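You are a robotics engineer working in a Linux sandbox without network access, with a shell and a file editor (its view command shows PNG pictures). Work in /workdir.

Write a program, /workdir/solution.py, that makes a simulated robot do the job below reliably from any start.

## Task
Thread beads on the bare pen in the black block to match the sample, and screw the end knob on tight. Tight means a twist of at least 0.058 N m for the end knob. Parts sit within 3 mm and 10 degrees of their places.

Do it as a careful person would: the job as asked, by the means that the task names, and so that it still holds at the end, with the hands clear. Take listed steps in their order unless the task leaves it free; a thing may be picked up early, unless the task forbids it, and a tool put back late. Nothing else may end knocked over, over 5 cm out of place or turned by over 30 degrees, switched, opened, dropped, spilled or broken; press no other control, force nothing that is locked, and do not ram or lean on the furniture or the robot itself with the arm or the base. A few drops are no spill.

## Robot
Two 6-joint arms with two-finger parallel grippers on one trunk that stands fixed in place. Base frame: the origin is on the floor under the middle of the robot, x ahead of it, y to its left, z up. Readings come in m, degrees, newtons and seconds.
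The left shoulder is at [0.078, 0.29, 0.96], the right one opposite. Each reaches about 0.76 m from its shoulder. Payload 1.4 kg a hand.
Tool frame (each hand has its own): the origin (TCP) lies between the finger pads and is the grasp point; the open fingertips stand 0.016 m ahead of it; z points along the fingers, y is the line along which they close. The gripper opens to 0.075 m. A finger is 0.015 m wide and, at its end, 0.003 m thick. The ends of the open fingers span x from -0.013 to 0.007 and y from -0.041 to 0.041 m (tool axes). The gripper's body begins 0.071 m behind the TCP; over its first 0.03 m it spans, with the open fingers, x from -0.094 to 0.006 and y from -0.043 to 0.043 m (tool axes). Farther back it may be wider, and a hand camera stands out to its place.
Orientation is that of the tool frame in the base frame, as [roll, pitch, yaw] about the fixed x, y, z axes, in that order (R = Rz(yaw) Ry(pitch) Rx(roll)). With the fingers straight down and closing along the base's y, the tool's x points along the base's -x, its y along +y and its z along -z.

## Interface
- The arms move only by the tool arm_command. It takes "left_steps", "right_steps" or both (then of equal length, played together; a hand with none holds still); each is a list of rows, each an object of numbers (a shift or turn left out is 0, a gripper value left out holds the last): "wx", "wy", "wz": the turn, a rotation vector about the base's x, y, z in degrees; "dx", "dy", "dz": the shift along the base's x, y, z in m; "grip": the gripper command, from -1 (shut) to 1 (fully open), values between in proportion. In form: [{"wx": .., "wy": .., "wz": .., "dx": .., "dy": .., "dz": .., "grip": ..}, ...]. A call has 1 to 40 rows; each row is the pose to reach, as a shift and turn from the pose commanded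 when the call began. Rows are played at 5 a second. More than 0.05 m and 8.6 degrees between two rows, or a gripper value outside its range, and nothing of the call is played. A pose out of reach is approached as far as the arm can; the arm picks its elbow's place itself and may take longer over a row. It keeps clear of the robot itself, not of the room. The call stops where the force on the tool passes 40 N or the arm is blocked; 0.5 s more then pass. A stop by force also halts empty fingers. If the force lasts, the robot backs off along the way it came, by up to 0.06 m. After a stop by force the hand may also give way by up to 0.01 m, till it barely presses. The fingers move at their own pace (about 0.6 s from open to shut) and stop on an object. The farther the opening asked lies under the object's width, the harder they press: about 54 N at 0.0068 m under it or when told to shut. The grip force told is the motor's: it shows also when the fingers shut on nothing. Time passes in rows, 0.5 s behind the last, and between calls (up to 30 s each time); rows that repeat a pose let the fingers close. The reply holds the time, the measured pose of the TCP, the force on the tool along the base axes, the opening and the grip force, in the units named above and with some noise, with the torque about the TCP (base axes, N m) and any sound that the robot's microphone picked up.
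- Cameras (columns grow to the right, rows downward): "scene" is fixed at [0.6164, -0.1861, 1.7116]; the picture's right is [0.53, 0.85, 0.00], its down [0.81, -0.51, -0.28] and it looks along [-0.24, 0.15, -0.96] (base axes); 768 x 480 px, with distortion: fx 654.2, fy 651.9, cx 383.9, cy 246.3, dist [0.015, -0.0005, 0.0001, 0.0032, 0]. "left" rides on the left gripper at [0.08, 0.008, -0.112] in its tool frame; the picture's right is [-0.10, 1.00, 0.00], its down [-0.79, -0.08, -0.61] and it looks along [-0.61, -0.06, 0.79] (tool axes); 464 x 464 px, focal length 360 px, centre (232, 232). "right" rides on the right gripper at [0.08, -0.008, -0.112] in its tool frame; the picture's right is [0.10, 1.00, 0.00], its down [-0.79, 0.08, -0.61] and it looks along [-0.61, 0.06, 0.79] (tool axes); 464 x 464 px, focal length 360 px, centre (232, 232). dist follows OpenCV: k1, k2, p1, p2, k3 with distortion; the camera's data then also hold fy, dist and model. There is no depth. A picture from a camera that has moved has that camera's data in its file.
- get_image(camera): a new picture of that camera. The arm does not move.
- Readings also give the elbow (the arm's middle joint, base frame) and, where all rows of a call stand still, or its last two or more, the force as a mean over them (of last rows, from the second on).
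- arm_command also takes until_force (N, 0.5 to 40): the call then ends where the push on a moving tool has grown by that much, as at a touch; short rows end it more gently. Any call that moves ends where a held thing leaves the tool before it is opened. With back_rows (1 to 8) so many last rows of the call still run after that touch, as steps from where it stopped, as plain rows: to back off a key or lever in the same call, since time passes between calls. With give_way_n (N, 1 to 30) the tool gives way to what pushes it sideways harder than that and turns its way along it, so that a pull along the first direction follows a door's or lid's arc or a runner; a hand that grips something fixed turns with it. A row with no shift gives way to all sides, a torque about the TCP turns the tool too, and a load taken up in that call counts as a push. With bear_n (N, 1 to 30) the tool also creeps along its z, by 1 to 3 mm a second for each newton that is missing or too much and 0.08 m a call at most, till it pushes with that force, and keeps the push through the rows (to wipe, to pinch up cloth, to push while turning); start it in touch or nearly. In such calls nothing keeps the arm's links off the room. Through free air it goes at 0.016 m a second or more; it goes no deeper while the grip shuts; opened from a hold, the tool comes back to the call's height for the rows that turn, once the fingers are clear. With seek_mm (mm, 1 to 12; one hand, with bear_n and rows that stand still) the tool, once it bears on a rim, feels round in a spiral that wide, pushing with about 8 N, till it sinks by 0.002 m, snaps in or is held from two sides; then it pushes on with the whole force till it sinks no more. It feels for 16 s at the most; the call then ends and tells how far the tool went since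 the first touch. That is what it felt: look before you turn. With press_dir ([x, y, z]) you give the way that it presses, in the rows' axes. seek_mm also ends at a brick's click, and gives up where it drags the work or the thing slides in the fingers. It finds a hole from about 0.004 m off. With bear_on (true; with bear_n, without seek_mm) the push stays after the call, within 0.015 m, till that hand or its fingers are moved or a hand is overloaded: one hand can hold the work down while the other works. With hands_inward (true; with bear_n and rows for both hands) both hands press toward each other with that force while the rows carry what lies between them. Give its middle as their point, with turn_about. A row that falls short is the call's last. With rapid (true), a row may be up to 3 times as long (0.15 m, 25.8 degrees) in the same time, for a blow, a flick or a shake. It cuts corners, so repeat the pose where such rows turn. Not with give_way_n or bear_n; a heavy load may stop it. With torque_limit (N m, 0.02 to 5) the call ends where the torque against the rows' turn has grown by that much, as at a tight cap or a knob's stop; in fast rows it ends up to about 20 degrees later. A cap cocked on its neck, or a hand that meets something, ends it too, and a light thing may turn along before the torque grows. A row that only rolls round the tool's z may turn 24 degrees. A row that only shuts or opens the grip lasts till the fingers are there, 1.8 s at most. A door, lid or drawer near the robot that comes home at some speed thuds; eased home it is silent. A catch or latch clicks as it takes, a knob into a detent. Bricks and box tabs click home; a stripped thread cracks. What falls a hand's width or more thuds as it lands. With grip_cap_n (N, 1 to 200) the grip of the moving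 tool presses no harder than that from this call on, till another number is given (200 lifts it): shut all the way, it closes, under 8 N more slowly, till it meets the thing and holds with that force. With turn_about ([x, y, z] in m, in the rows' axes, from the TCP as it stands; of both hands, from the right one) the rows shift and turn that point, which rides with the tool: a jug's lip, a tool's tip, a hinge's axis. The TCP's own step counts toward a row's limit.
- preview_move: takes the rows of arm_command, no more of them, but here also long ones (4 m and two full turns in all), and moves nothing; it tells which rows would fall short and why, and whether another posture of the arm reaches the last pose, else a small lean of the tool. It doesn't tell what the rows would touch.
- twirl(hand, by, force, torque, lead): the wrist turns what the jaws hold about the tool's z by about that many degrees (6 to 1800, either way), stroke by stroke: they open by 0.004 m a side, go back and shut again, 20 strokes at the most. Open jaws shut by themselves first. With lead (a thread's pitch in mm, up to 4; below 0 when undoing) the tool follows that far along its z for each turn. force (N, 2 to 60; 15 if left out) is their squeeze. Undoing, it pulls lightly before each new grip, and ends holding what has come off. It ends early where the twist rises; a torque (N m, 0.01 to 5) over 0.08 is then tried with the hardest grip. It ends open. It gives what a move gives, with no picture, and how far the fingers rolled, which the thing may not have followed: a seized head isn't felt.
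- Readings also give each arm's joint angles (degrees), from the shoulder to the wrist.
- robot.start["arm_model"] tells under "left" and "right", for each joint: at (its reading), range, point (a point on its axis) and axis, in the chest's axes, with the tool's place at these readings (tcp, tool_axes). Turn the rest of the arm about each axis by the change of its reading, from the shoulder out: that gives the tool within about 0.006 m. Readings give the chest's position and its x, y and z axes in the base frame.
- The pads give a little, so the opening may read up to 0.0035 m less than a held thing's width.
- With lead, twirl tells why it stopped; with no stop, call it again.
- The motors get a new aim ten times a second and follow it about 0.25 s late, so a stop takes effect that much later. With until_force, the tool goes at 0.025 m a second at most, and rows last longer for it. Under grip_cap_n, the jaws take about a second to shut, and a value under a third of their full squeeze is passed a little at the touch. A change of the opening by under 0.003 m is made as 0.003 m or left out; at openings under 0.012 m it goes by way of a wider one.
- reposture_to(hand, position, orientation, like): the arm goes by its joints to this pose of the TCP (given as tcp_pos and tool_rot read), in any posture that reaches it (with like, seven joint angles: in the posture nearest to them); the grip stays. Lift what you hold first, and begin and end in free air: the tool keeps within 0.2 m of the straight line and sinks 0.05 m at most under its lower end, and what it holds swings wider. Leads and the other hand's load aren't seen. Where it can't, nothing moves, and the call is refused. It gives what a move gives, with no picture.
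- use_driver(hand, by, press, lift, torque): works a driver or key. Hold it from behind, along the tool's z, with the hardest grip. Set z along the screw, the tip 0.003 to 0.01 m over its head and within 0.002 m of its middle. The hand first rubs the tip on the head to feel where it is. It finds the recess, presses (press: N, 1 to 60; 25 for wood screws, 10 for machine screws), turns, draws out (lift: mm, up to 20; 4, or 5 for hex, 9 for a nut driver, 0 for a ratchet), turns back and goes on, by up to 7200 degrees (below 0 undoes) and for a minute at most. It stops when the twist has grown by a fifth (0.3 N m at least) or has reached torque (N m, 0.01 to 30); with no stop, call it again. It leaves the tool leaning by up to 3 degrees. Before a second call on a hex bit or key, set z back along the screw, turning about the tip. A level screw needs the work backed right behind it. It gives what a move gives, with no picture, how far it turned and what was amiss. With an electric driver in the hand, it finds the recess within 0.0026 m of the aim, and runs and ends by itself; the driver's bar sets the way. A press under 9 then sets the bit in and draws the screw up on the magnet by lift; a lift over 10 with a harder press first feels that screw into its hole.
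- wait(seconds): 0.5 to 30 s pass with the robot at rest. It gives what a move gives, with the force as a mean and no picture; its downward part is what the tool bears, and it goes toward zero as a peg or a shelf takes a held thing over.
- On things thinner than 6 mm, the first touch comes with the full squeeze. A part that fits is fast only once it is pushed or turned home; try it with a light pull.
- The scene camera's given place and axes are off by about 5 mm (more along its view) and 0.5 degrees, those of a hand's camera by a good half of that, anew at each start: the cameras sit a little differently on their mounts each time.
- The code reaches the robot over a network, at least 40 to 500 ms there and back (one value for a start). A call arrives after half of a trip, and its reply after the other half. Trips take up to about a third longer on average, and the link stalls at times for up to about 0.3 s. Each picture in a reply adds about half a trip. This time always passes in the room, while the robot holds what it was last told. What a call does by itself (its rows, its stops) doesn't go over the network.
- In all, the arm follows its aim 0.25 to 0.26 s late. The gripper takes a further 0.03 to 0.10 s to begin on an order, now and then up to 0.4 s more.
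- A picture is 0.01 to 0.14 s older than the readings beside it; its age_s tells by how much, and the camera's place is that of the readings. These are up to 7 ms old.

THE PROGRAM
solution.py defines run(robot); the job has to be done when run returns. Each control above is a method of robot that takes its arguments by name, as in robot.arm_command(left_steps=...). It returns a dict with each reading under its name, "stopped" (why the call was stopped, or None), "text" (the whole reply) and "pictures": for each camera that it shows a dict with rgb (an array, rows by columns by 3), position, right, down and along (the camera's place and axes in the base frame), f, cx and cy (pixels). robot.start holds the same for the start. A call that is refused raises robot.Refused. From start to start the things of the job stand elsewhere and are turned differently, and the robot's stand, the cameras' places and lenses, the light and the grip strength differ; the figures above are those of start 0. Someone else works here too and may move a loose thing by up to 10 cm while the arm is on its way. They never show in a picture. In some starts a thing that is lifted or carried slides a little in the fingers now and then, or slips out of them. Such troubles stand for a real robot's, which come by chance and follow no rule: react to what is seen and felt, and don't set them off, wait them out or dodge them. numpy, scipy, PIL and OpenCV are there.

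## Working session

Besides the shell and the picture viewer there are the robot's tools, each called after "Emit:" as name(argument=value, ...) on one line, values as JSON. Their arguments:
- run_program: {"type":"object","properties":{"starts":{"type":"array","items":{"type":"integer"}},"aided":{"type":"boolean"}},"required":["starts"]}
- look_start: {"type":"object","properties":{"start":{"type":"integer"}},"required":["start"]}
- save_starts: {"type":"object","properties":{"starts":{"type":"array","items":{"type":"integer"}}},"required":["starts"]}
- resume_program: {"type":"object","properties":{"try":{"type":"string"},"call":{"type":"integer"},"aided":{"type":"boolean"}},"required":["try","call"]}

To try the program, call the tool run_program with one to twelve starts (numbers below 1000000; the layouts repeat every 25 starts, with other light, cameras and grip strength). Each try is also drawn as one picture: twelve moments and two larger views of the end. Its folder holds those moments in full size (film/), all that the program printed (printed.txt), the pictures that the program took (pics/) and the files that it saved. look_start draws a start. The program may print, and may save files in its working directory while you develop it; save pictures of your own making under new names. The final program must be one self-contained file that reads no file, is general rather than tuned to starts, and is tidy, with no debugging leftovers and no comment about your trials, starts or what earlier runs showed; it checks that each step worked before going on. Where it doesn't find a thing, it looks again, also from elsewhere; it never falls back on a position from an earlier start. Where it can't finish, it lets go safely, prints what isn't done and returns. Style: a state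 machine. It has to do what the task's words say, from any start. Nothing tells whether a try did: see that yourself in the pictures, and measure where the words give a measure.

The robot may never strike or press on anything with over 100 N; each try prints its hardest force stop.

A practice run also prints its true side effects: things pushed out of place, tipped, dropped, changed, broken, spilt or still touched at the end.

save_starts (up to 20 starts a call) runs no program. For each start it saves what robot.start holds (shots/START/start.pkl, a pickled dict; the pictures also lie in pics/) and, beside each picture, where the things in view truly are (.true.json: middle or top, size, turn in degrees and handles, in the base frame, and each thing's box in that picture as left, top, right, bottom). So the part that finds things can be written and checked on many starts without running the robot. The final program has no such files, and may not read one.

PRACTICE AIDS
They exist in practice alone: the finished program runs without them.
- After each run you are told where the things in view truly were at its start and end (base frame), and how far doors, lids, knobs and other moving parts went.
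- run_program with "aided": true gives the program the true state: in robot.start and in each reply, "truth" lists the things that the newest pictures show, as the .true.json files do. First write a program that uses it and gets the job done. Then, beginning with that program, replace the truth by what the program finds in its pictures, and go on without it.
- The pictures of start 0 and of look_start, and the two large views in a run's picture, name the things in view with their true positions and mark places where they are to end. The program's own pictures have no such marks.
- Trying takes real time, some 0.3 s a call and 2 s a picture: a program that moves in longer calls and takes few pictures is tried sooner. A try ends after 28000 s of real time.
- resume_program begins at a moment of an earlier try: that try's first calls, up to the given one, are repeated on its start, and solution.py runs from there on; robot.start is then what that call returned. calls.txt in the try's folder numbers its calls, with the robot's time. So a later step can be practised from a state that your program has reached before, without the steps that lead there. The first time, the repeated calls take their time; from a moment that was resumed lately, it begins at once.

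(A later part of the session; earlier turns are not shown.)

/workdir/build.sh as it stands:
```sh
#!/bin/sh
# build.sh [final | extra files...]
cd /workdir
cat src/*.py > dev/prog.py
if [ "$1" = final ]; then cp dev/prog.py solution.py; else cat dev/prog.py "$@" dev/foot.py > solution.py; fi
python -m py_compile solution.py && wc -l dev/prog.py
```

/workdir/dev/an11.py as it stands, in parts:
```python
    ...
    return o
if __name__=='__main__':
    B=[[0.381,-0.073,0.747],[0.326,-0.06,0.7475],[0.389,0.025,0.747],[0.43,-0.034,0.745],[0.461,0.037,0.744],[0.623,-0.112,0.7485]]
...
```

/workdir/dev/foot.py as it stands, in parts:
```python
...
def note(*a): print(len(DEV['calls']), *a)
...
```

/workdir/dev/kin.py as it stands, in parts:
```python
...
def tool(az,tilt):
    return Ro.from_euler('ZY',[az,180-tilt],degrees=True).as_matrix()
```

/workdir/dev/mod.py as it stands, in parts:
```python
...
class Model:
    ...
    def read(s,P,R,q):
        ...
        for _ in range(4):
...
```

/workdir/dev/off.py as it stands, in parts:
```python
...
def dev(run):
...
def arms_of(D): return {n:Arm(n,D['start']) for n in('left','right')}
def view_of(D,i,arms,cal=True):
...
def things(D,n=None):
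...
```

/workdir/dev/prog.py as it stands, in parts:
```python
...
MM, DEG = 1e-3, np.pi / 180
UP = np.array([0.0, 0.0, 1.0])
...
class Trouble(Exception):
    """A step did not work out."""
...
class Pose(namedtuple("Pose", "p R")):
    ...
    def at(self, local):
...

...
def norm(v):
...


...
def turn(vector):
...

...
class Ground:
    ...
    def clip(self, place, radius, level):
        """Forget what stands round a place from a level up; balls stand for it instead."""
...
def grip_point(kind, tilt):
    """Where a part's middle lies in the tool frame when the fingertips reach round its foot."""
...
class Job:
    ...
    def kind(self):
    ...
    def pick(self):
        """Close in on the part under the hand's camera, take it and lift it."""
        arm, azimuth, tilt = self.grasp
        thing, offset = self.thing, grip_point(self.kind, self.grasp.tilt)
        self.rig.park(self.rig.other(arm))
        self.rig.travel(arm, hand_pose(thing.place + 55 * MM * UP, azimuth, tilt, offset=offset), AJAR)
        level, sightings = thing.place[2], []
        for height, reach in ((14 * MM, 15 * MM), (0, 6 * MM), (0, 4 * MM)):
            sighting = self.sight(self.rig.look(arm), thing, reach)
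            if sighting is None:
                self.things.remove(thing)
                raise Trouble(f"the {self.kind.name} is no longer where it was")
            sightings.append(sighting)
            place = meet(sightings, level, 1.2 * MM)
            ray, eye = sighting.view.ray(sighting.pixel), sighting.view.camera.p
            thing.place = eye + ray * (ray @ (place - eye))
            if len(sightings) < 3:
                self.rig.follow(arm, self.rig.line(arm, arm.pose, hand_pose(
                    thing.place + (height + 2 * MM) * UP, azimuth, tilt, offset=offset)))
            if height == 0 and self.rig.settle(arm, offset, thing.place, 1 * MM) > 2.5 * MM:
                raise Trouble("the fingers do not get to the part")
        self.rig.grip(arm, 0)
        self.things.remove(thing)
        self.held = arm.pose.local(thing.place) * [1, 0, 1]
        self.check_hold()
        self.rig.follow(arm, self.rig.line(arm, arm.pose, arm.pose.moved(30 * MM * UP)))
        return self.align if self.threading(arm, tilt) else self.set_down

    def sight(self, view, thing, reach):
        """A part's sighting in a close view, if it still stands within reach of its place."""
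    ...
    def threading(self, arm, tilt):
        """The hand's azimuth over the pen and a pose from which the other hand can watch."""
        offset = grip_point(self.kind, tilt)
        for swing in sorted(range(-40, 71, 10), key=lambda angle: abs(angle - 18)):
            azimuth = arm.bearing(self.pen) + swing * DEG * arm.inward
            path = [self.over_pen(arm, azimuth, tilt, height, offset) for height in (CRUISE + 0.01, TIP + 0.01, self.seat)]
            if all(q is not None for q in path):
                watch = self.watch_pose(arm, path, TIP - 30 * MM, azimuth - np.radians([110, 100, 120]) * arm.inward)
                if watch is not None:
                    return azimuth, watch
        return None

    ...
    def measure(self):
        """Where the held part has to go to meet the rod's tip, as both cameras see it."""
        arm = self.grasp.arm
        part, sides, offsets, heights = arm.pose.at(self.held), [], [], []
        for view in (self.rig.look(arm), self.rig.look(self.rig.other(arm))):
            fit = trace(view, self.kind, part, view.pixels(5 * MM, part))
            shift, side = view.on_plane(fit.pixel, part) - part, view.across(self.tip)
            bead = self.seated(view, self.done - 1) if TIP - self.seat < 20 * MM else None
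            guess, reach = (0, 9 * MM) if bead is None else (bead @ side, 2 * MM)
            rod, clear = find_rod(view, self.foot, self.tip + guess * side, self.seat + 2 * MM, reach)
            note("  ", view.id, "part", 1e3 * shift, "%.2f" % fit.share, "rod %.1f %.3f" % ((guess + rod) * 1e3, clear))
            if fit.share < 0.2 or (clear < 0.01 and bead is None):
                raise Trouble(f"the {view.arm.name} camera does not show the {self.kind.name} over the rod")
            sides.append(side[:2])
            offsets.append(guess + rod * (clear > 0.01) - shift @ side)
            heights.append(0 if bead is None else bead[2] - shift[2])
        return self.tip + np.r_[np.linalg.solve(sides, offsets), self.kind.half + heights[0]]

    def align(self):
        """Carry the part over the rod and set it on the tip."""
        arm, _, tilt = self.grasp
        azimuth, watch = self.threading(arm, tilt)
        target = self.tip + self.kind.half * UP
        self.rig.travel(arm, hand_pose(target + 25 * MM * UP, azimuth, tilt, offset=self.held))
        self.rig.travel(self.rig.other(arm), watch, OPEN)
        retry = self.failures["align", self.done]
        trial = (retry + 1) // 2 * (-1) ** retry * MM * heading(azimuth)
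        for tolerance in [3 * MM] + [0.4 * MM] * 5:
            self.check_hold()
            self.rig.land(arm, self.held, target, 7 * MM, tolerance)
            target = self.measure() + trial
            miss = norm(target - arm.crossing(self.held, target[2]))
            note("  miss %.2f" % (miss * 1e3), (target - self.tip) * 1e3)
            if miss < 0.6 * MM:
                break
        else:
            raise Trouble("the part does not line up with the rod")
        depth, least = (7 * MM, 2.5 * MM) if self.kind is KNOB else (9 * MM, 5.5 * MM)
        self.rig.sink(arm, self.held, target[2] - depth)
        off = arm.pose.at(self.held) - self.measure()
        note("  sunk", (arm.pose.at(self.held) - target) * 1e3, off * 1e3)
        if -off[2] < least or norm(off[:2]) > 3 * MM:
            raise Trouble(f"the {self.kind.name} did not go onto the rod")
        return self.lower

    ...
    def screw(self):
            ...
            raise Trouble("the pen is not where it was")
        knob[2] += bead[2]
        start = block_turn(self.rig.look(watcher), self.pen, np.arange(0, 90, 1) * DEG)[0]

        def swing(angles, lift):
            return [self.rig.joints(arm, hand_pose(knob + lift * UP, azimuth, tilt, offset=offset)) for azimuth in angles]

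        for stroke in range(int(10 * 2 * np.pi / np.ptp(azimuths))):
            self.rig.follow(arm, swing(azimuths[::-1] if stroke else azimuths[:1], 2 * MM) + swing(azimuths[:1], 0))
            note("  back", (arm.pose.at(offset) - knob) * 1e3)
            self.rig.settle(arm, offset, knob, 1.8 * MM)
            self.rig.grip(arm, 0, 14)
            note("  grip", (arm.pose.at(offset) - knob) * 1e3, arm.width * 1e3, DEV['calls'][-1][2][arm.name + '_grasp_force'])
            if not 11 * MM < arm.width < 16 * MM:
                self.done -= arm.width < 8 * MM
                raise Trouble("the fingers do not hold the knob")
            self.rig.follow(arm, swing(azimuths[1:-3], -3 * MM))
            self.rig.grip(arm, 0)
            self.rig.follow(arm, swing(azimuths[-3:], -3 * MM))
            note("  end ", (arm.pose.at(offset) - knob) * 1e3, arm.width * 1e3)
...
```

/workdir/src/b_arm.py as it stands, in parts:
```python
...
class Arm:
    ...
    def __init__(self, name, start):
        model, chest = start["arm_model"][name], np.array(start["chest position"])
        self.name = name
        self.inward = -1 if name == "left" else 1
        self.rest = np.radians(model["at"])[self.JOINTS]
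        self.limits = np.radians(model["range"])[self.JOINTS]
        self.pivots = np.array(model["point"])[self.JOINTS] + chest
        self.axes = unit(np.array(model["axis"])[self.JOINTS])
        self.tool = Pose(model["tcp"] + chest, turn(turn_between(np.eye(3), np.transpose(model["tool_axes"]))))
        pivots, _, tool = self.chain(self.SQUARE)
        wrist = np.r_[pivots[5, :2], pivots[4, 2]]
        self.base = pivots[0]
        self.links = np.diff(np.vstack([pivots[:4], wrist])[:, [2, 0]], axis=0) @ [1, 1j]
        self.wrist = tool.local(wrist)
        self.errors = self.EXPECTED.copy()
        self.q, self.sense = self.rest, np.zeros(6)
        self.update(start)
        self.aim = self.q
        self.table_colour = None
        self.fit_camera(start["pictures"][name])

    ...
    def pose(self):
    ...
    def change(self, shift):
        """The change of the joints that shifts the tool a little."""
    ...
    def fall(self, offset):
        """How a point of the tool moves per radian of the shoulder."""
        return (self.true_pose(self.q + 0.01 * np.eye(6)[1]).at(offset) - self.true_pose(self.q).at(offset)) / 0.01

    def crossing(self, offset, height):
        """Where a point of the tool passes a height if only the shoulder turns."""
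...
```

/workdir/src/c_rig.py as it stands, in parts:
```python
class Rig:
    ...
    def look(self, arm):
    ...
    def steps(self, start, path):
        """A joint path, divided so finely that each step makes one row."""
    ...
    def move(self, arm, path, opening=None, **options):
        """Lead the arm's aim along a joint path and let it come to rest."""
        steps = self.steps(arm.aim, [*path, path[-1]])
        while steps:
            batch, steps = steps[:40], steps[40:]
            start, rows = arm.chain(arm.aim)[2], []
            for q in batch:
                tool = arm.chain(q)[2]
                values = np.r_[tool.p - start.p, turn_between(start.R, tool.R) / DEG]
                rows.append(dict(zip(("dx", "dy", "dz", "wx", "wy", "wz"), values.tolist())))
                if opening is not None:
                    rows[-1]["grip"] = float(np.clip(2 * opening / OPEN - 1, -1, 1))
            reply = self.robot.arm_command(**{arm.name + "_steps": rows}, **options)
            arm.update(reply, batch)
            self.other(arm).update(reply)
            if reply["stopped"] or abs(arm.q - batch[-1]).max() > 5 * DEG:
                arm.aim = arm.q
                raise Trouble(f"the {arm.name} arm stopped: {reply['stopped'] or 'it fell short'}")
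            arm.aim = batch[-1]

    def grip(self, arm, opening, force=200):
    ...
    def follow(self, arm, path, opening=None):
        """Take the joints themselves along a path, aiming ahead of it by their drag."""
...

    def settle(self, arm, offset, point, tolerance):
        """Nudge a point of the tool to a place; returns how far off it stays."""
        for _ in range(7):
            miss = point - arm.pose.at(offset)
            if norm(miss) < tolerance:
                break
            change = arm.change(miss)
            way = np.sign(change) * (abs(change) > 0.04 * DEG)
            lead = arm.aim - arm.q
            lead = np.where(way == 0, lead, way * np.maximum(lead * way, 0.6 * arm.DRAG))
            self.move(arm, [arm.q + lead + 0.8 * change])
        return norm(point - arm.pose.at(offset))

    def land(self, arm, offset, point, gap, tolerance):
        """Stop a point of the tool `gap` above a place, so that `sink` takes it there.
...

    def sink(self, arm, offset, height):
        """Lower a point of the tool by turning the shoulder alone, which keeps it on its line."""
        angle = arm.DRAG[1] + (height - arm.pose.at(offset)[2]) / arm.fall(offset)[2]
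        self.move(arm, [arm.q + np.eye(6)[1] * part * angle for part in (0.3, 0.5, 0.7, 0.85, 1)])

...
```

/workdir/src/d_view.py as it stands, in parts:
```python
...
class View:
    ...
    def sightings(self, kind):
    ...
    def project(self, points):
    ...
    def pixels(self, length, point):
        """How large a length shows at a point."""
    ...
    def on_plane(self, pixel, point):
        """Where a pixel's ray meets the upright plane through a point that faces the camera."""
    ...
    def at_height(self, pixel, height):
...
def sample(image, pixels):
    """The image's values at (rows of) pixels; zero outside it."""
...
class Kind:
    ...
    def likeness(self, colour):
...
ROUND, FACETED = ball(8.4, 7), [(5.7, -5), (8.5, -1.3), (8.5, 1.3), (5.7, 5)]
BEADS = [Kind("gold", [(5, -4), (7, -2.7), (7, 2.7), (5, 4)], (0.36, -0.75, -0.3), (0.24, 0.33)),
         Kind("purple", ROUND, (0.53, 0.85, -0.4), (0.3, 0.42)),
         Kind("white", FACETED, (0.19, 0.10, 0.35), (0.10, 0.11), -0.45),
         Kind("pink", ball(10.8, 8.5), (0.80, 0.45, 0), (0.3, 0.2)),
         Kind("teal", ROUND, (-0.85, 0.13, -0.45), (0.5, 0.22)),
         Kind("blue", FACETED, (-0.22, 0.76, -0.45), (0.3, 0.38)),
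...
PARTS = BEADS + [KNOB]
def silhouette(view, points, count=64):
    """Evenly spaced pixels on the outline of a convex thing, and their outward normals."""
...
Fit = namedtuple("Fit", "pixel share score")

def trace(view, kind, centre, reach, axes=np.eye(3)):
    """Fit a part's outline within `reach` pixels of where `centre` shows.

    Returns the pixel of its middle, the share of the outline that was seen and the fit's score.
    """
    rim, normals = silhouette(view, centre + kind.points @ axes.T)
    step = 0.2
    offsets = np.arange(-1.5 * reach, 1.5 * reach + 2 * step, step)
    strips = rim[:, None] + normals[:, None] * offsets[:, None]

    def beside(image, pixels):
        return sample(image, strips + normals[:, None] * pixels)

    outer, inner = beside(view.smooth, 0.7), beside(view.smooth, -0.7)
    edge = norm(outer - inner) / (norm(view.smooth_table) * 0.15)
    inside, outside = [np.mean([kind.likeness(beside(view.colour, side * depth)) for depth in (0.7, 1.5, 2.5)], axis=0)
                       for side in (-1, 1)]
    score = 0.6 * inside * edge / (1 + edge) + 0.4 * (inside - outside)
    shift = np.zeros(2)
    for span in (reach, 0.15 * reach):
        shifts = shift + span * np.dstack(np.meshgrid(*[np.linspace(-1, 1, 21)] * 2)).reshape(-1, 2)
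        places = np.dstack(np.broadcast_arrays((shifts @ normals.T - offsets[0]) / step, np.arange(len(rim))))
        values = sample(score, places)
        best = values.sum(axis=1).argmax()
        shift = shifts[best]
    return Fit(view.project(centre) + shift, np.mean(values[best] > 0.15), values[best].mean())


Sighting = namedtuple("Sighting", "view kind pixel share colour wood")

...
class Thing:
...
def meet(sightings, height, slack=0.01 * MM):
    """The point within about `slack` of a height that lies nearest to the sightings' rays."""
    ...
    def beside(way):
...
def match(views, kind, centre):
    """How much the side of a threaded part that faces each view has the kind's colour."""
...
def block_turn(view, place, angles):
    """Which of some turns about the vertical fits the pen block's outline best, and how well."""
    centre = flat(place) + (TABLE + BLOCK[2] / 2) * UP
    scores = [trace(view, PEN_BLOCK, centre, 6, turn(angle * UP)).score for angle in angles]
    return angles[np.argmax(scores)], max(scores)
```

View /workdir/dev/a.png

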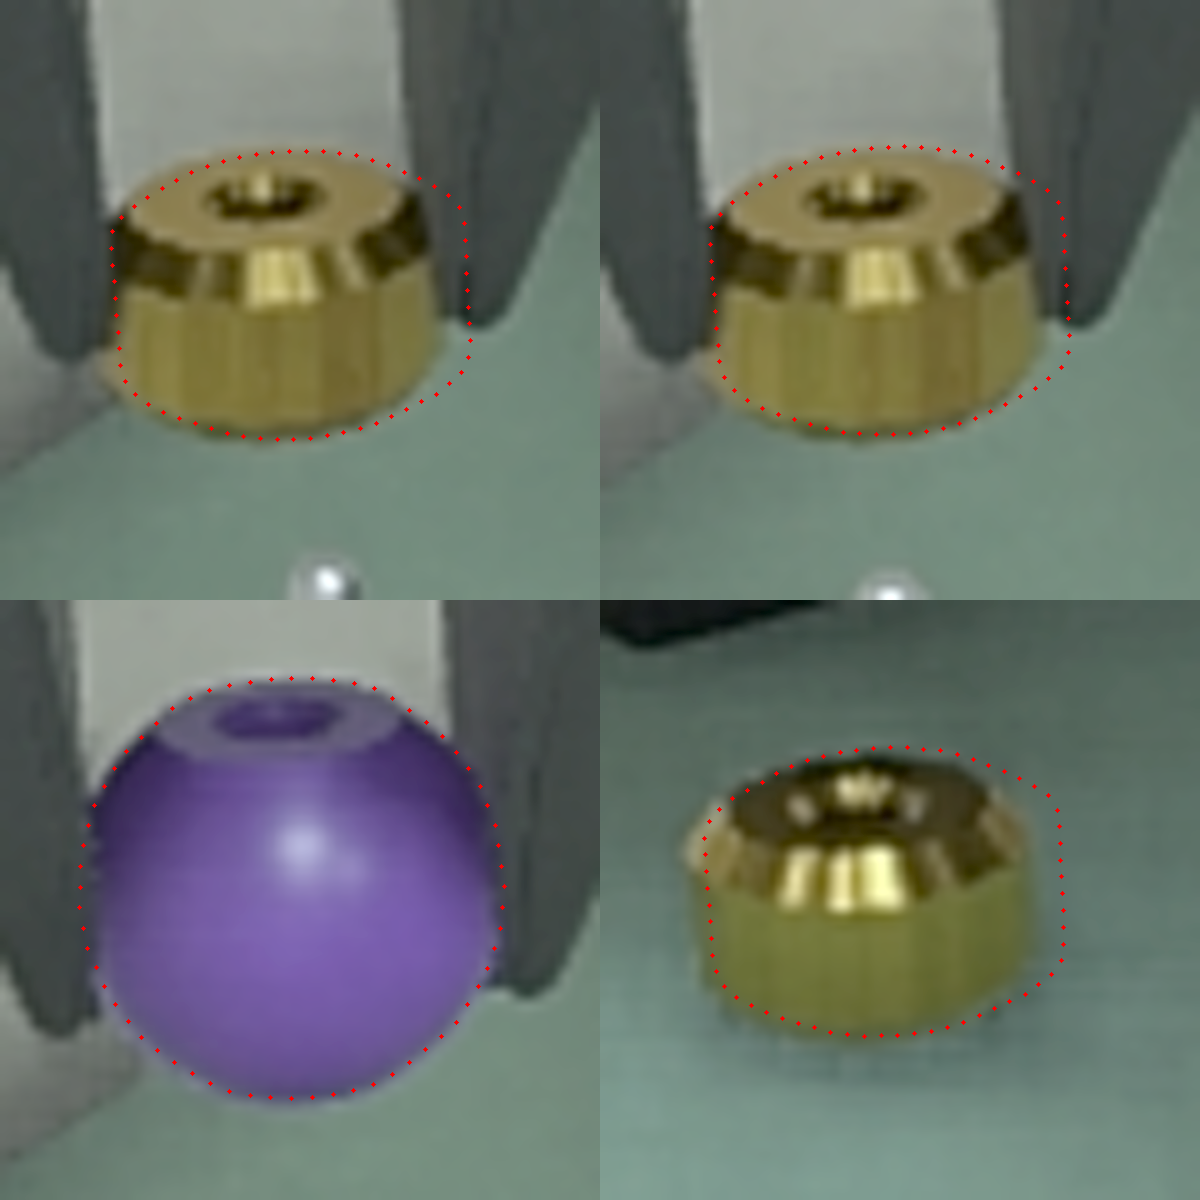

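```bash
cd /workdir; python - <<'E'
f='src/d_view.py'
s=open(f).read()
a=s.index('    outer, inner = beside(view.smooth, 0.7)'); b=s.index('Sighting = ')
s=s[:a]+'''    def best_shift(score, around, span):
        shifts = around + span * np.dstack(np.meshgrid(*[np.linspace(-1, 1, 21)] * 2)).reshape(-1, 2)
        places = np.dstack(np.broadcast_arrays((shifts @ normals.T - offsets[0]) / step, np.arange(len(rim))))
        values = sample(score, places)
        best = values.sum(axis=1).argmax()
        return shifts[best], values[best]

    edge = norm(beside(view.smooth, 0.7) - beside(view.smooth, -0.7)) / (norm(view.smooth_table) * 0.15)
    inside, outside = [np.mean([kind.likeness(beside(view.colour, side * depth)) for depth in (0.7, 1.5, 2.5)], axis=0)
                       for side in (-1, 1)]
    shift, values = best_shift(0.6 * inside * edge / (1 + edge) + 0.4 * (inside - outside), np.zeros(2), reach)
    window = np.ones((1, round(3 / step)))
    crest = (edge / (0.3 + cv2.dilate(edge, window))) ** 2
    shift, _ = best_shift(crest * cv2.dilate(np.maximum(inside - outside, 0), window), shift, 2.5)
    return Fit(view.project(centre) + shift, np.mean(values > 0.15), values.mean())


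'''+s[b:]
s=s.replace("np.arange(-1.5 * reach, 1.5 * reach + 2 * step, step)","np.arange(-1.5 * reach - 4, 1.5 * reach + 4, step)")
open(f,'w').write(s)
E
./build.sh; cd dev; cat > w5.py <<'E'
from off import *
import sys
ims=[]
K={k.name[:2]:k for k in PARTS}
def overlay(V,kind,c,R,reach=8,label=''):
    fit=trace(V,kind,c,reach); c2=V.on_plane(fit.pixel,c)
    x,y=np.int32(fit.pixel); Z=330/(2*R)
    im=cv2.resize(cv2.copyMakeBorder(V.rgb,99,99,99,99,0)[99+y-R:99+y+R,99+x-R:99+x+R],(330,330),interpolation=cv2.INTER_CUBIC); im=np.uint8(255*(im/255.)**.7)
    rim,_=silhouette(V,c2+kind.points,40)
    for p in rim: cv2.circle(im,tuple(np.int32((p-[x-R,y-R]+.5)*Z)),1,(255,0,0),-1)
    im=im[::-1,::-1].copy(); cv2.putText(im,'%s %.2f'%(label,fit.share),(5,20),0,.6,(255,255,0),2); print(label,(c2-c)*1e3)
    return im
def save(ims):
    while len(ims)%4: ims.append(0*ims[0])
    cv2.imwrite('a.png',np.vstack([np.hstack(ims[i:i+4]) for i in range(0,len(ims),4)])[...,::-1])
if __name__=='__main__':
  for arg in sys.argv[1:]:
    if ':' not in arg: D=dev(arg); A=arms_of(D); continue
    k,i=arg.split(':'); i=int(i); kind=K[k]; v=D['views'][i]
    own=v['width']<0.05
    O=view_of(D,i if own else i-1,A); tilt=np.arccos(-O.tool.R[2,2]); c=O.tool.at(grip_point(kind,tilt)); V=view_of(D,i,A)
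    ims.append(overlay(V,kind,c,30 if own else 18,10 if own else 6,arg))
  save(ims)
E
python w5.py 026 go:30 go:33 go:35 pu:73 go:32 go:34 go:36 go:40 022 go:31 go:32 pu:46 pu:48
```

```text
1338 dev/prog.py
go:30 [-0.43 -0.71  0.5 ]
go:33 [ 0.17  0.14 -0.62]
go:35 [-0.12 -0.1  -0.65]
pu:73 [-0.17 -0.14  0.31]
go:32 [-1.86  1.04 -1.02]
go:34 [-1.63  0.93 -0.51]
go:36 [-1.43  0.81 -0.77]
go:40 [-1.85  1.03 -0.57]
go:31 [0.42 0.33 1.24]
go:32 [-0.69  0.37  0.02]
pu:46 [-1.8   0.97  1.36]
pu:48 [-1.17  0.64  0.45]
```

View /workdir/dev/a.png

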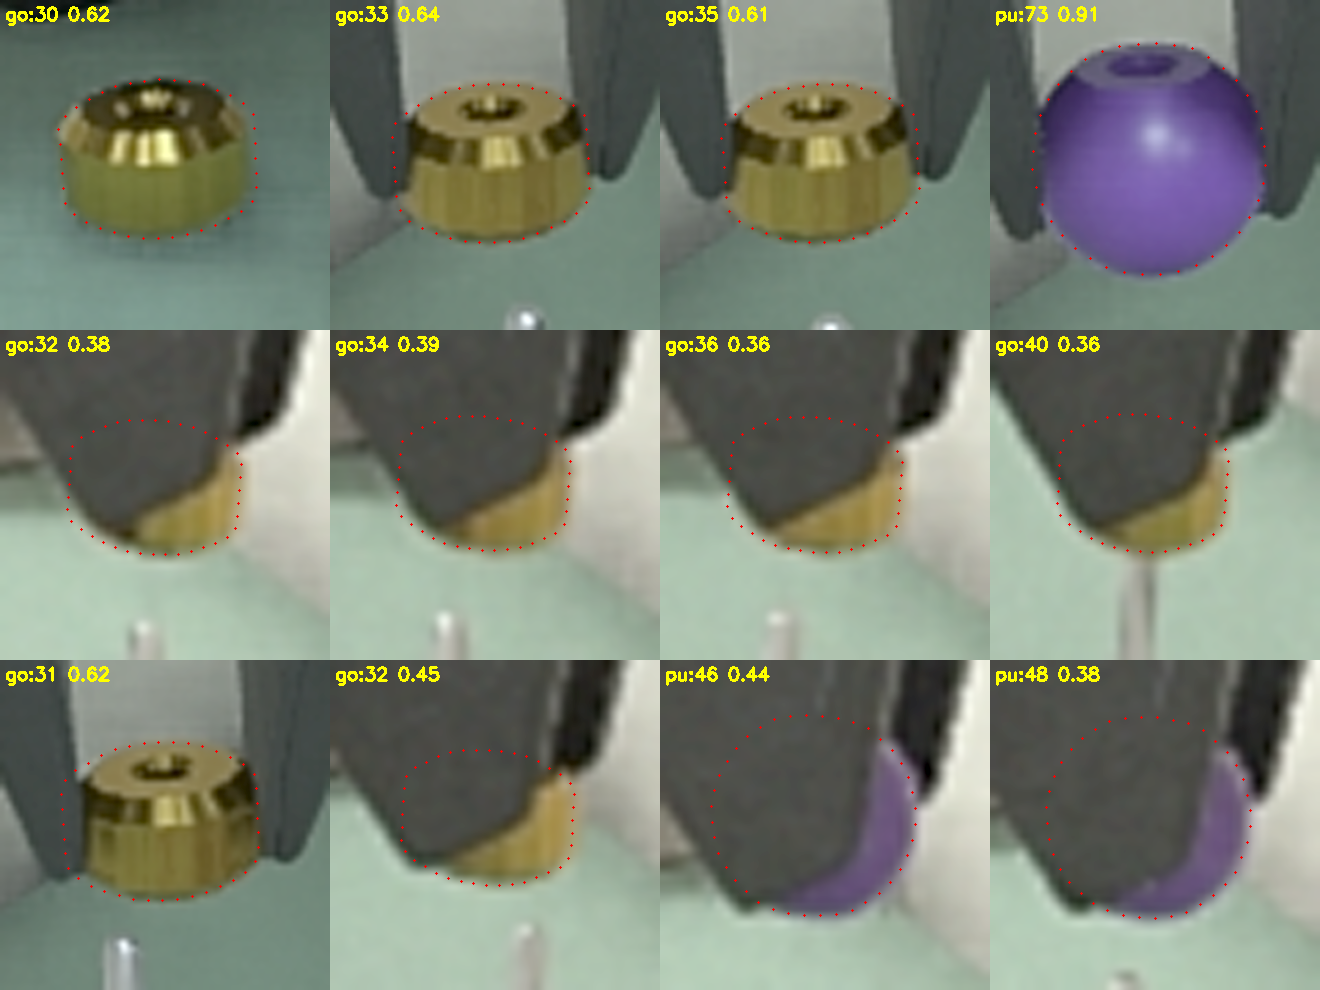

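```bash
cd /workdir; cat > dev/ed.py <<'E'
def sub(fn,a,b,cnt=1):
    fn='/workdir/src/'+[x for x in __import__('os').listdir('/workdir/src') if x.startswith(fn) and x.endswith('.py')][0]
    s=open(fn).read(); assert s.count(a)>=1,(fn,a); open(fn,'w').write(s.replace(a,b,cnt))
def between(fn,a,b,new):
    fn='/workdir/src/'+[x for x in __import__('os').listdir('/workdir/src') if x.startswith(fn) and x.endswith('.py')][0]
    s=open(fn).read(); i=s.index(a); j=s.index(b,i+1); open(fn,'w').write(s[:i]+new+s[j:])
E
python - <<'E'
import sys; sys.path.insert(0,'dev')
from ed import *
sub('d','def trace(view, kind, centre, reach, axes=np.eye(3)):','def trace(view, kind, centre, reach, points=None):')
sub('d','centre + kind.points @ axes.T)','centre + (kind.points if points is None else points))')
sub('d','turn(angle * UP)).score','PEN_BLOCK.points @ turn(angle * UP).T).score')
sub('d','[(5, -4), (7, -2.7), (7, 2.7), (5, 4)]','[(5, -4), (6.9, -2.5), (6.9, 2.5), (5, 4)]')
between('c','    def settle(','    def sink(','''    def land(self, arm, offset, point, level, height):
        """Stop a point of the tool at a place, within a level and a height tolerance if it can.

        Friction makes small steps uneven, so each try comes in briskly from above.
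        """
        lead = arm.aim - arm.q if arm.landed else -np.sign(self.RUN_UP) * arm.DRAG
        aim = arm.q + arm.change(point - arm.pose.at(offset)) + lead
        for attempt in range(7):
            self.move(arm, [aim + part * self.RUN_UP for part in (1, 1, 2 / 3, 1 / 3, 0)])
            arm.landed = True
            miss = point - arm.pose.at(offset)
            note("    land", miss * 1e3, (point - arm.crossing(offset, point[2])) * 1e3)
            if norm(point - arm.crossing(offset, point[2])) < level and abs(miss[2]) < height:
                break
            aim = aim + arm.change(miss) * (0.5 if attempt else 0.8)
        return norm(miss)

''')
sub('c','''per radian
''','''per radian
    RUN_UP = np.array([1.7, -5, 4, -3, 3.7, 0]) * DEG         # lifts the hand and moves every joint
''')
sub('c','''        steps = self.steps(arm.aim, [*path, path[-1]])
''','''        steps, arm.landed = self.steps(arm.aim, [*path, path[-1]]), False
''')
sub('b','''        self.aim = self.q
''','''        self.aim, self.landed = self.q, False
''')
between('g','        level, sightings = thing.place[2], []','        self.rig.grip(arm, 0)\n','''        level, sightings = thing.place[2], []
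        for height, reach in ((2 * self.kind.half, 15 * MM), (0, 6 * MM), (0, 4 * MM), (0, 4 * MM)):
            sighting = self.sight(self.rig.look(arm), thing, reach)
            if sighting is None:
                self.things.remove(thing)
                raise Trouble(f"the {self.kind.name} is no longer where it was")
            sightings.append(sighting)
            place = meet(sightings, level, 1.2 * MM)
            ray, eye = sighting.view.ray(sighting.pixel), sighting.view.camera.p
            thing.place = eye + ray * (ray @ (place - eye))
            miss = thing.place - arm.pose.at(offset)
            note("  sight", sighting.view.id, thing.place * 1e3, miss * 1e3)
            if norm(miss) < 2 * MM and abs(miss[2]) < 1.2 * MM:
                break
            self.rig.land(arm, offset, thing.place + height * UP, *([4 * MM] * 2 if height else [1.3 * MM, 0.9 * MM]))
        if norm(thing.place - arm.pose.at(offset)) > 3.5 * MM:
            raise Trouble("the fingers do not get to the part")
''')
sub('g','np.radians([110, 100, 120])','np.radians([130, 140, 120])')
sub('g','''            fit = trace(view, self.kind, part, view.pixels(5 * MM, part))
''','''            fit = trace(view, self.kind, part, view.pixels(5 * MM, part), points if view.arm is arm else None)
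''')
sub('g','''[], [], []
        for view in (self.rig.look(arm)''','''[], [], []
        bounds = [1, arm.width / 2 + 0.2 * MM, 1]
        points = np.clip(self.kind.points @ arm.pose.R, np.negative(bounds), bounds) @ arm.pose.R.T
        for view in (self.rig.look(arm)''')
sub('g','''            self.rig.land(arm, self.held, target, 7 * MM, tolerance)
''','''            fall = arm.fall(self.held)
            self.rig.land(arm, self.held, target + 7 * MM * fall / fall[2], tolerance, 2.5 * MM)
''')
between('g','            self.rig.follow(arm, swing(azimuths[::-1]','            self.rig.grip(arm, 0, 14)','''            self.rig.follow(arm, swing(azimuths[::-1] if stroke else azimuths[:1], 6 * MM))
            self.rig.land(arm, offset, knob, 2 * MM, 1.5 * MM)
''')
E
./build.sh
```

```text
1331 dev/prog.py
```

Emit:
run_program(starts=[106], aided=true)

```text
start 106: the program ran to its end; ended at 806 s after 303 calls; force stops 0; side effects: none; picture: runs/027_start106/film.png
truly, at the start (base frame, m): gold spacer bead middle [0.436, 0.107, 0.744], turned 61.0 degrees; purple round bead middle [0.338, 0.128, 0.747], turned 28.0 degrees; white faceted bead middle [0.359, 0.07, 0.745], turned 133.0 degrees; pink melon bead middle [0.411, -0.137, 0.748], turned 125.0 degrees; teal round bead middle [0.314, -0.113, 0.747], turned 179.0 degrees; gold spacer bead middle [0.544, -0.015, 0.744], turned -180.0 degrees; end knob middle [0.353, -0.007, 0.748], turned -10.0 degrees; bare pen middle [0.511, 0.06, 0.822], turned -90.0 degrees; pin board middle [0.479, 0.19, 0.747], turned -90.0 degrees; pen block middle [0.511, 0.06, 0.764], turned -90.0 degrees; pin board middle [0.479, -0.07, 0.747], turned -90.0 degrees; blue faceted bead middle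 [0.505, -0.07, 0.755], turned -90.0 degrees; sample stand middle [0.525, 0.276, 0.823], turned -95.0 degrees; yellow round bead middle [0.557, 0.19, 0.757], turned -90.0 degrees; sliding lid middle [0.466, 0.462, 0.749], turned 0.0 degrees
truly, at the end (base frame, m): gold spacer bead middle [0.51, 0.061, 0.824], turned 40.0 degrees; purple round bead middle [0.51, 0.061, 0.835], turned 13.0 degrees; white faceted bead middle [0.509, 0.062, 0.847], turned 123.0 degrees; pink melon bead middle [0.509, 0.062, 0.86], turned 129.0 degrees; teal round bead middle [0.509, 0.063, 0.876], turned -170.0 degrees; gold spacer bead middle [0.483, 0.047, 0.792], turned -178.0 degrees; end knob middle [0.353, -0.007, 0.748], turned -10.0 degrees; sample stand middle [0.525, 0.276, 0.823], turned -95.0 degrees; pin board middle [0.479, 0.19, 0.747], turned -90.0 degrees; sliding lid middle [0.466, 0.462, 0.749], turned 0.0 degrees; yellow round bead middle [0.557, 0.19, 0.757], turned -90.0 degrees; bare pen middle [0.51, 0.061, 0.822], turned -90.0 degrees; pen block middle [0.511, 0.06, 0.764], turned -90.0 degrees; pin board middle [0.479, -0.07, 0.747], turned -90.0 degrees; blue faceted bead middle [0.505, -0.07, 0.755], turned -90.0 degrees
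2    89 part [0. 0. 0.] 0.89 rod -0.5 0.088
242    90 part [-1.   0.1 -0.4] 0.58 rod 4.0 0.099
242   miss 3.22 [-2.7  2.5  7. ]
243     land [0.6 0.6 0.5] [0.6 0.6 0. ]
244     land [ 0.4 -0.7  0.1] [ 0.4 -0.7  0. ]
245     land [ 0.  -0.5  0.1] [ 0.  -0.5  0. ]
246     land [-0.7  0.   0.3] [-0.7  0.   0. ]
247     land [ 1.  -0.5 -0.2] [ 1.  -0.5  0. ]
248     land [-0.5 -0.1 -0.1] [-0.5 -0.1  0. ]
249     land [-0.2  0.3  0.6] [-0.2  0.4  0. ]
251    91 part [0.1 0.1 0. ] 0.89 rod -0.5 0.101
251    92 part [-1.   0.1 -0.3] 0.56 rod 3.8 0.097
251   miss 0.02 [-2.5  2.2  7. ]
254    93 part [-0.1 -0.1  0.1] 0.78 rod -1.1 0.063
254    94 part [-0.9  0.1 -0.1] 0.59 rod 4.3 0.085
254   sunk [-0.6  0.5 -6.3] [-0.1  0.3 -6.3]
258   seated 95 teal [-4.4  0.6 -0.1] 0.89
teal is on the rod
258   chose [528.7  -5.9 744. ] right 30.000000000000004 35.0
261   sight 96 [528.3  -5.6 743.8] [  1.4   1.6 -56.1]
262     land [ 1.9 -0.  -2.4] [2.6 0.4 0. ]
263   sight 97 [529.2  -4.6 742.2] [  2.7   1.  -12. ]
264     land [ 0.7 -0.5  0. ] [ 0.7 -0.5  0. ]
265   sight 98 [529.3  -4.2 741.8] [ 0.7 -0.1 -0.3]
270     land [ 0.8 -2.7 -2.7] [ 0.9 -2.6  0. ]
271     land [ 0.5  0.2 -1.4] [0.6 0.2 0. ]
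273   seated 99 teal [-4.5  2.3  0.1] 0.99
273    99 part [-0.2  0.1  0.4] 0.83 rod 4.7 0.102
273   seated 100 teal [-1.7 -0.6 -2.8] 0.80
273    100 part [-0.2 -0.1  1.8] 0.55 rod -2.4 0.107
273   miss 4.49 [-3.4  3.2  3.7]
274     land [-0.3  0.9  1.8] [-0.4  0.8  0. ]
275     land [-0.  -0.2 -0.9] [ 0.  -0.1  0. ]
277   seated 101 teal [-4.5  2.5  0.1] 0.99
277    101 part [-0.7  0.4 -0.1] 0.84 rod 5.1 0.097
277   seated 102 teal [-1.8 -0.7 -2.8] 0.81
277    102 part [-0.4 -0.1  1.5] 0.53 rod -2.3 0.107
277   miss 0.36 [-3.1  3.2  4.2]
280   seated 103 teal [-4.6  2.5  0.1] 0.98
280    103 part [-0.7  0.3 -0.2] 0.66 rod 5.2 0.084
280   seated 104 teal [-2.  -0.7 -3. ] 0.79
280    104 part [-0.7 -0.2  1.3] 0.53 rod -2.6 0.054
280   sunk [-0.6 -0.1 -5.3] [-0.5 -0.3 -5.4]
align: the gold did not go onto the rod
align: a move is out of the right arm's reach
recover: a move is out of the right arm's reach
recover: a move is out of the right arm's reach
recover: a move is out of the right arm's reach
align: a move is out of the right arm's reach
recover: a move is out of the right arm's reach
recover: a move is out of the right arm's reach
finish: a move is out of the right arm's reach
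  !! 301 None ['heard: thud']
not done: gold, knob, tightening
calls 303 views 105 real 221 cpu 16
```

```bash
cd /workdir; grep -v "land" runs/027_start106/printed.txt | head -75 | cut -c1-90; grep -c land runs/027_start106/printed.txt; cd dev; python w4.py 027 276 302; python - <<'E'
from off import *
D=dev('027'); A=arms_of(D); print(np.degrees(A['right'].limits).T)
for n in (274,277,281,282,283,284,285,286): print(n,D['calls'][n][0],D['calls'][n][2].get('right_joint angles'))
E
```

```text
sample: gold, purple, white, pink, teal, gold, knob
66   chose [419.3 114.1 744. ] left 0.0 35.0
68   sight 28 [420.4 115.2 744.2] [  2.4   0.4 -53.8]
70   sight 29 [422.1 114.1 742.3] [  5.1  -0.3 -10.6]
72   sight 30 [422.4 113.9 742. ] [ 0.5  0.1 -1. ]
79    31 part [ 0.2  0.2 -0.3] 0.84 rod 2.7 0.103
79    32 part [-1.7  0.2 -0.3] 0.61 rod -1.5 0.111
79   miss 3.35 [ 3.2 -0.2  4. ]
88    33 part [ 0.3  0.2 -0.2] 0.86 rod 2.9 0.101
88    34 part [-1.5  0.2 -0.2] 0.56 rod -1.6 0.111
88   miss 0.87 [ 3.2 -0.1  4. ]
91    35 part [ 0.2  0.2 -0.3] 0.77 rod 2.9 0.105
91    36 part [-1.1  0.2 -0.5] 0.55 rod -1.8 0.113
91   miss 0.41 [3.  0.3 4. ]
94    37 part [0.3 0.2 0.2] 0.69 rod 2.7 0.074
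94    38 part [-1.3  0.2 -0.1] 0.59 rod -1.7 0.079
94   sunk [-0.9  0.1 -9. ] [-1.   0.6 -9. ]
98   seated 39 gold [ 0.4 -0.1 -0.7] 0.66
gold is on the rod
98   chose [320.9 133.4 747. ] left 0.0 35.0
102   sight 40 [322.6 133.5 746.9] [  4.1  -1.4 -52.2]
104   sight 41 [323.6 133.4 746. ] [  4.6  -0.9 -14.6]
107   sight 42 [325.  132.3 744.4] [ 1.4 -0.8 -0.8]
115    43 part [-0.3 -0.2  0.4] 0.91 rod 1.4 0.096
115    44 part [-2.5  0.4  0.5] 0.55 rod 1.6 0.105
115   miss 1.86 [1.2 1.3 7. ]
120    45 part [-0.  -0.  -0.1] 0.92 rod 1.5 0.100
120    46 part [-2.5  0.4  0.5] 0.58 rod 1.6 0.106
120   miss 0.12 [1.1 1.  7. ]
123    47 part [-0.1 -0.1 -0.1] 0.91 rod 1.5 0.061
123    48 part [-2.6  0.4  1.2] 0.58 rod 2.3 0.093
123   sunk [-0.9  0.5 -7.9] [-0.3 -0.4 -7.9]
127   seated 49 purple [-0.4  0.1  0.3] 0.83
purple is on the rod
127   chose [342.9  75.9 745. ] left 0.0 35.0
131   sight 50 [343.5  76.2 745.5] [  2.5  -1.3 -53. ]
133   sight 51 [345.2  75.3 743.2] [  5.1  -1.2 -13. ]
135   sight 52 [345.4  74.5 743.1] [ 0.6 -1.7  0. ]
143    53 part [ 0.6  0.4 -0.2] 0.69 rod 2.4 0.094
143    54 part [-1.   0.2 -0.4] 0.36 rod 1.4 0.096
143   miss 2.26 [0.1 2.7 5. ]
148    55 part [0.4 0.3 0.4] 0.75 rod 2.0 0.099
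148    56 part [-1.5  0.2  0.4] 0.36 rod 1.5 0.099
148   miss 0.57 [0.3 2.  5. ]
151    57 part [0.3 0.2 0.3] 0.84 rod 1.7 0.053
151    58 part [-1.4  0.2 -0. ] 0.36 rod 2.0 0.087
151   sunk [-1.   1.  -7.2] [-0.5  0.5 -7.2]
155   seated 59 white [-1.   0.1  0.4] 0.87
white is on the rod
155   chose [ 398.8 -129.3  748.5] left 0.0 35.0
158   sight 60 [ 399.4 -129.1  749.2] [  0.9  -1.3 -56.2]
160   sight 61 [ 399.8 -129.1  748.1] [  2.9   0.6 -20.4]
pick: the pink is no longer where it was
197   seated 73 gold [-0.1 -0.2 -1.4] 0.77
197   seated 74 gold [-0.   0.4 -1.6] 0.74
197   seated 73 purple [-0.  -0.  -1.5] 0.96
197   seated 74 purple [-0.   0.4 -1.6] 0.96
197   seated 73 white [-0.2 -0.3 -1.4] 1.00
197   seated 74 white [-0.   0.6 -1.7] 0.98
197   seated 73 pink [ -4.1  -7.5 -10.5] 0.00
197   chose [ 398.8 -129.   748.5] left 0.0 35.0
200   sight 75 [ 400.3 -129.5  748.3] [  1.8  -0.8 -56.1]
202   sight 76 [ 399.9 -129.7  748.2] [  2.6   0.5 -19.6]
204   sight 77 [ 401.2 -131.   746.6] [ 1.4 -1.1 -1.1]
207   sight 78 [ 401.  -131.5  746.8] [-0.2 -2.   1. ]
216    79 part [0.  0.  0.4] 0.83 rod -0.6 0.092
216    80 part [-1.9  0.3  0.5] 0.58 rod 3.9 0.102
216   miss 2.79 [-1.8  1.3  8.5]
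221    81 part [-0.1 -0.1 -0.1] 0.86 rod -0.5 0.095
221    82 part [-2.1  0.3  0.5] 0.59 rod 4.0 0.106
221   miss 0.44 [-1.7  1.5  8.5]
224    83 part [ 0.1  0.1 -0.1] 0.86 rod -0.9 0.057
224    84 part [-2.5  0.3  0.7] 0.56 rod 4.4 0.092
224   sunk [-0.6 -0.2 -6.2] [-0.5  0.7 -6.2]
228   seated 85 pink [-3.8  0.6 -0.3] 0.87
51
276 get_image
277 r 6 cmd [ -1.56   0.14 -16.96] corner [492.91  68.77 895.16] [-2.8, -2.0, 0.1] 0.0124
278 get_image
279 get_image
280 l 3 cmd [0. 0. 0.] corner [451.38 176.84 955.11] [-1.9, 0.2, 0.9] 0.0751
282 r 12 cmd [-0.86  1.01 61.68] corner [492.46  69.67 952.17] [-5.5, -3.9, -1.3] 0.0124
284 l 3 cmd [0. 0. 0.] corner [450.79 177.03 955.14] [0.3, 0.3, 0.6] 0.0751
286 l 3 cmd [0. 0. 0.] corner [450.69 176.93 955.48] [-0.1, 0.7, -0.6] 0.0751
288 l 3 cmd [0. 0. 0.] corner [450.56 176.97 955.07] [0.3, 0.4, 0.0] 0.0751
290 l 3 cmd [0. 0. 0.] corner [450.56 176.97 955.07] [0.1, 0.3, 0.5] 0.0751
292 r 5 cmd [-2.56  2.18 -5.47] corner [490.94  70.36 950.93] [-5.1, -4.9, -2.5] 0.0124
294 l 3 cmd [0. 0. 0.] corner [450.5  176.97 955.07] [1.5, 0.2, 0.6] 0.0751
296 l 3 cmd [0. 0. 0.] corner [450.49 176.97 954.97] [-0.1, -0.1, 0.4] 0.0751
298 l 24 cmd [-168.51  142.09   50.44] corner [ 278.35  318.13 1009.46] [3.0, -0.9, 1.9] 0.0751
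299 l 3 cmd [0. 0. 0.] corner [ 278.25  318.13 1009.46] [2.5, -0.9, 0.5] 0.0751
300 r 3 cmd [0. 0. 0.] corner [491.93  71.31 956.31] [-5.5, -4.8, -2.1] 0.0335
301 r 40 cmd [-107.   -335.77   75.34] corner [ 382.21 -252.98 1031.01] [1.9, 1.2, 1.0] 0.0335
[[-148.  -88.    2.  -88.    2. -118.]
 [ 173.  118.  175.   88.  178.  118.]]
274 arm_command [38.8, 48.8, 0.0, 50.1, 44.9, 80.7, -19.5]
277 arm_command [38.9, 50.2, 0.0, 50.0, 45.0, 80.7, -19.5]
281 reposture_to [38.9, 50.2, 0.0, 50.0, 45.0, 80.7, -19.5]
282 arm_command [38.9, 56.1, 0.0, 25.6, 63.3, 80.7, -19.7]
283 reposture_to [38.8, 57.3, 0.0, 25.0, 63.6, 80.7, -19.7]
284 arm_command [38.9, 56.9, 0.0, 26.0, 63.3, 80.7, -19.6]
285 reposture_to [38.9, 56.9, 0.0, 25.7, 63.3, 80.7, -19.7]
286 arm_command [38.9, 56.8, 0.0, 25.7, 63.3, 80.7, -19.7]
```

```bash
cd /workdir/dev; python w5.py 027 pi:62 pi:77 pi:78 pi:80 wh:53 wh:54 wh:57 wh:58 go:101 go:102 go:103 go:104; python - <<'E'
from off import *
D=dev('027'); A=arms_of(D)
for i in (61,62,77,78):
    V=view_of(D,i,A); k=BEADS[3]; p=np.array([399.8,-129.1,748.1])*1e-3
    f=trace(V,k,p,V.pixels(6e-3,p)); c=V.at_height(f.pixel,p[2]); f2=trace(V,k,c,3)
    print(i,f,c*1e3,f2,V.at_height(f2.pixel,p[2])*1e3,match([V],k,V.at_height(f2.pixel,p[2])))
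E
```

```text
pi:62 [ 0.36  0.25 -0.58]
pi:77 [-0.06 -0.04 -0.63]
pi:78 [-1.12 -0.78  1.29]
pi:80 [-2.94  0.46 -0.11]
wh:53 [0.23 0.18 0.16]
wh:54 [-0.83  0.12 -0.6 ]
wh:57 [0.14 0.11 0.25]
wh:58 [-1.    0.15 -0.61]
go:101 [ 0.09 -0.04  0.34]
go:102 [1.2  0.41 1.14]
go:103 [ 0.01 -0.01  0.34]
go:104 [1.09 0.37 0.76]
61 Fit(pixel=array([233.72, 155.48]), share=np.float64(0.53125), score=np.float64(0.2939218241250927)) [ 399.97 -129.35  748.1 ] Fit(pixel=array([233.78, 155.52]), share=np.float64(0.546875), score=np.float64(0.30366746272704326)) [ 400.01 -129.37  748.1 ] 0.8697038022542036
62 Fit(pixel=array([232.25, 199.93]), share=np.float64(0.390625), score=np.float64(0.22903175232399692)) [ 399.48 -128.44  748.1 ] Fit(pixel=array([232.16, 199.8 ]), share=np.float64(0.375), score=np.float64(0.2257580687812193)) [ 399.37 -128.33  748.1 ] 0.9091532749966266
77 Fit(pixel=array([230.9 , 200.03]), share=np.float64(0.46875), score=np.float64(0.2266837381296817)) [ 399.53 -128.35  748.1 ] Fit(pixel=array([230.84, 199.56]), share=np.float64(0.421875), score=np.float64(0.23348293143148924)) [ 399.25 -127.96  748.1 ] 0.8790633490594633
78 Fit(pixel=array([227.84, 204.57]), share=np.float64(0.515625), score=np.float64(0.2209707217419447)) [ 398.97 -128.43  748.1 ] Fit(pixel=array([227.76, 203.85]), share=np.float64(0.4375), score=np.float64(0.2372794130400061)) [ 398.53 -127.82  748.1 ] 0.8448077695590679
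```

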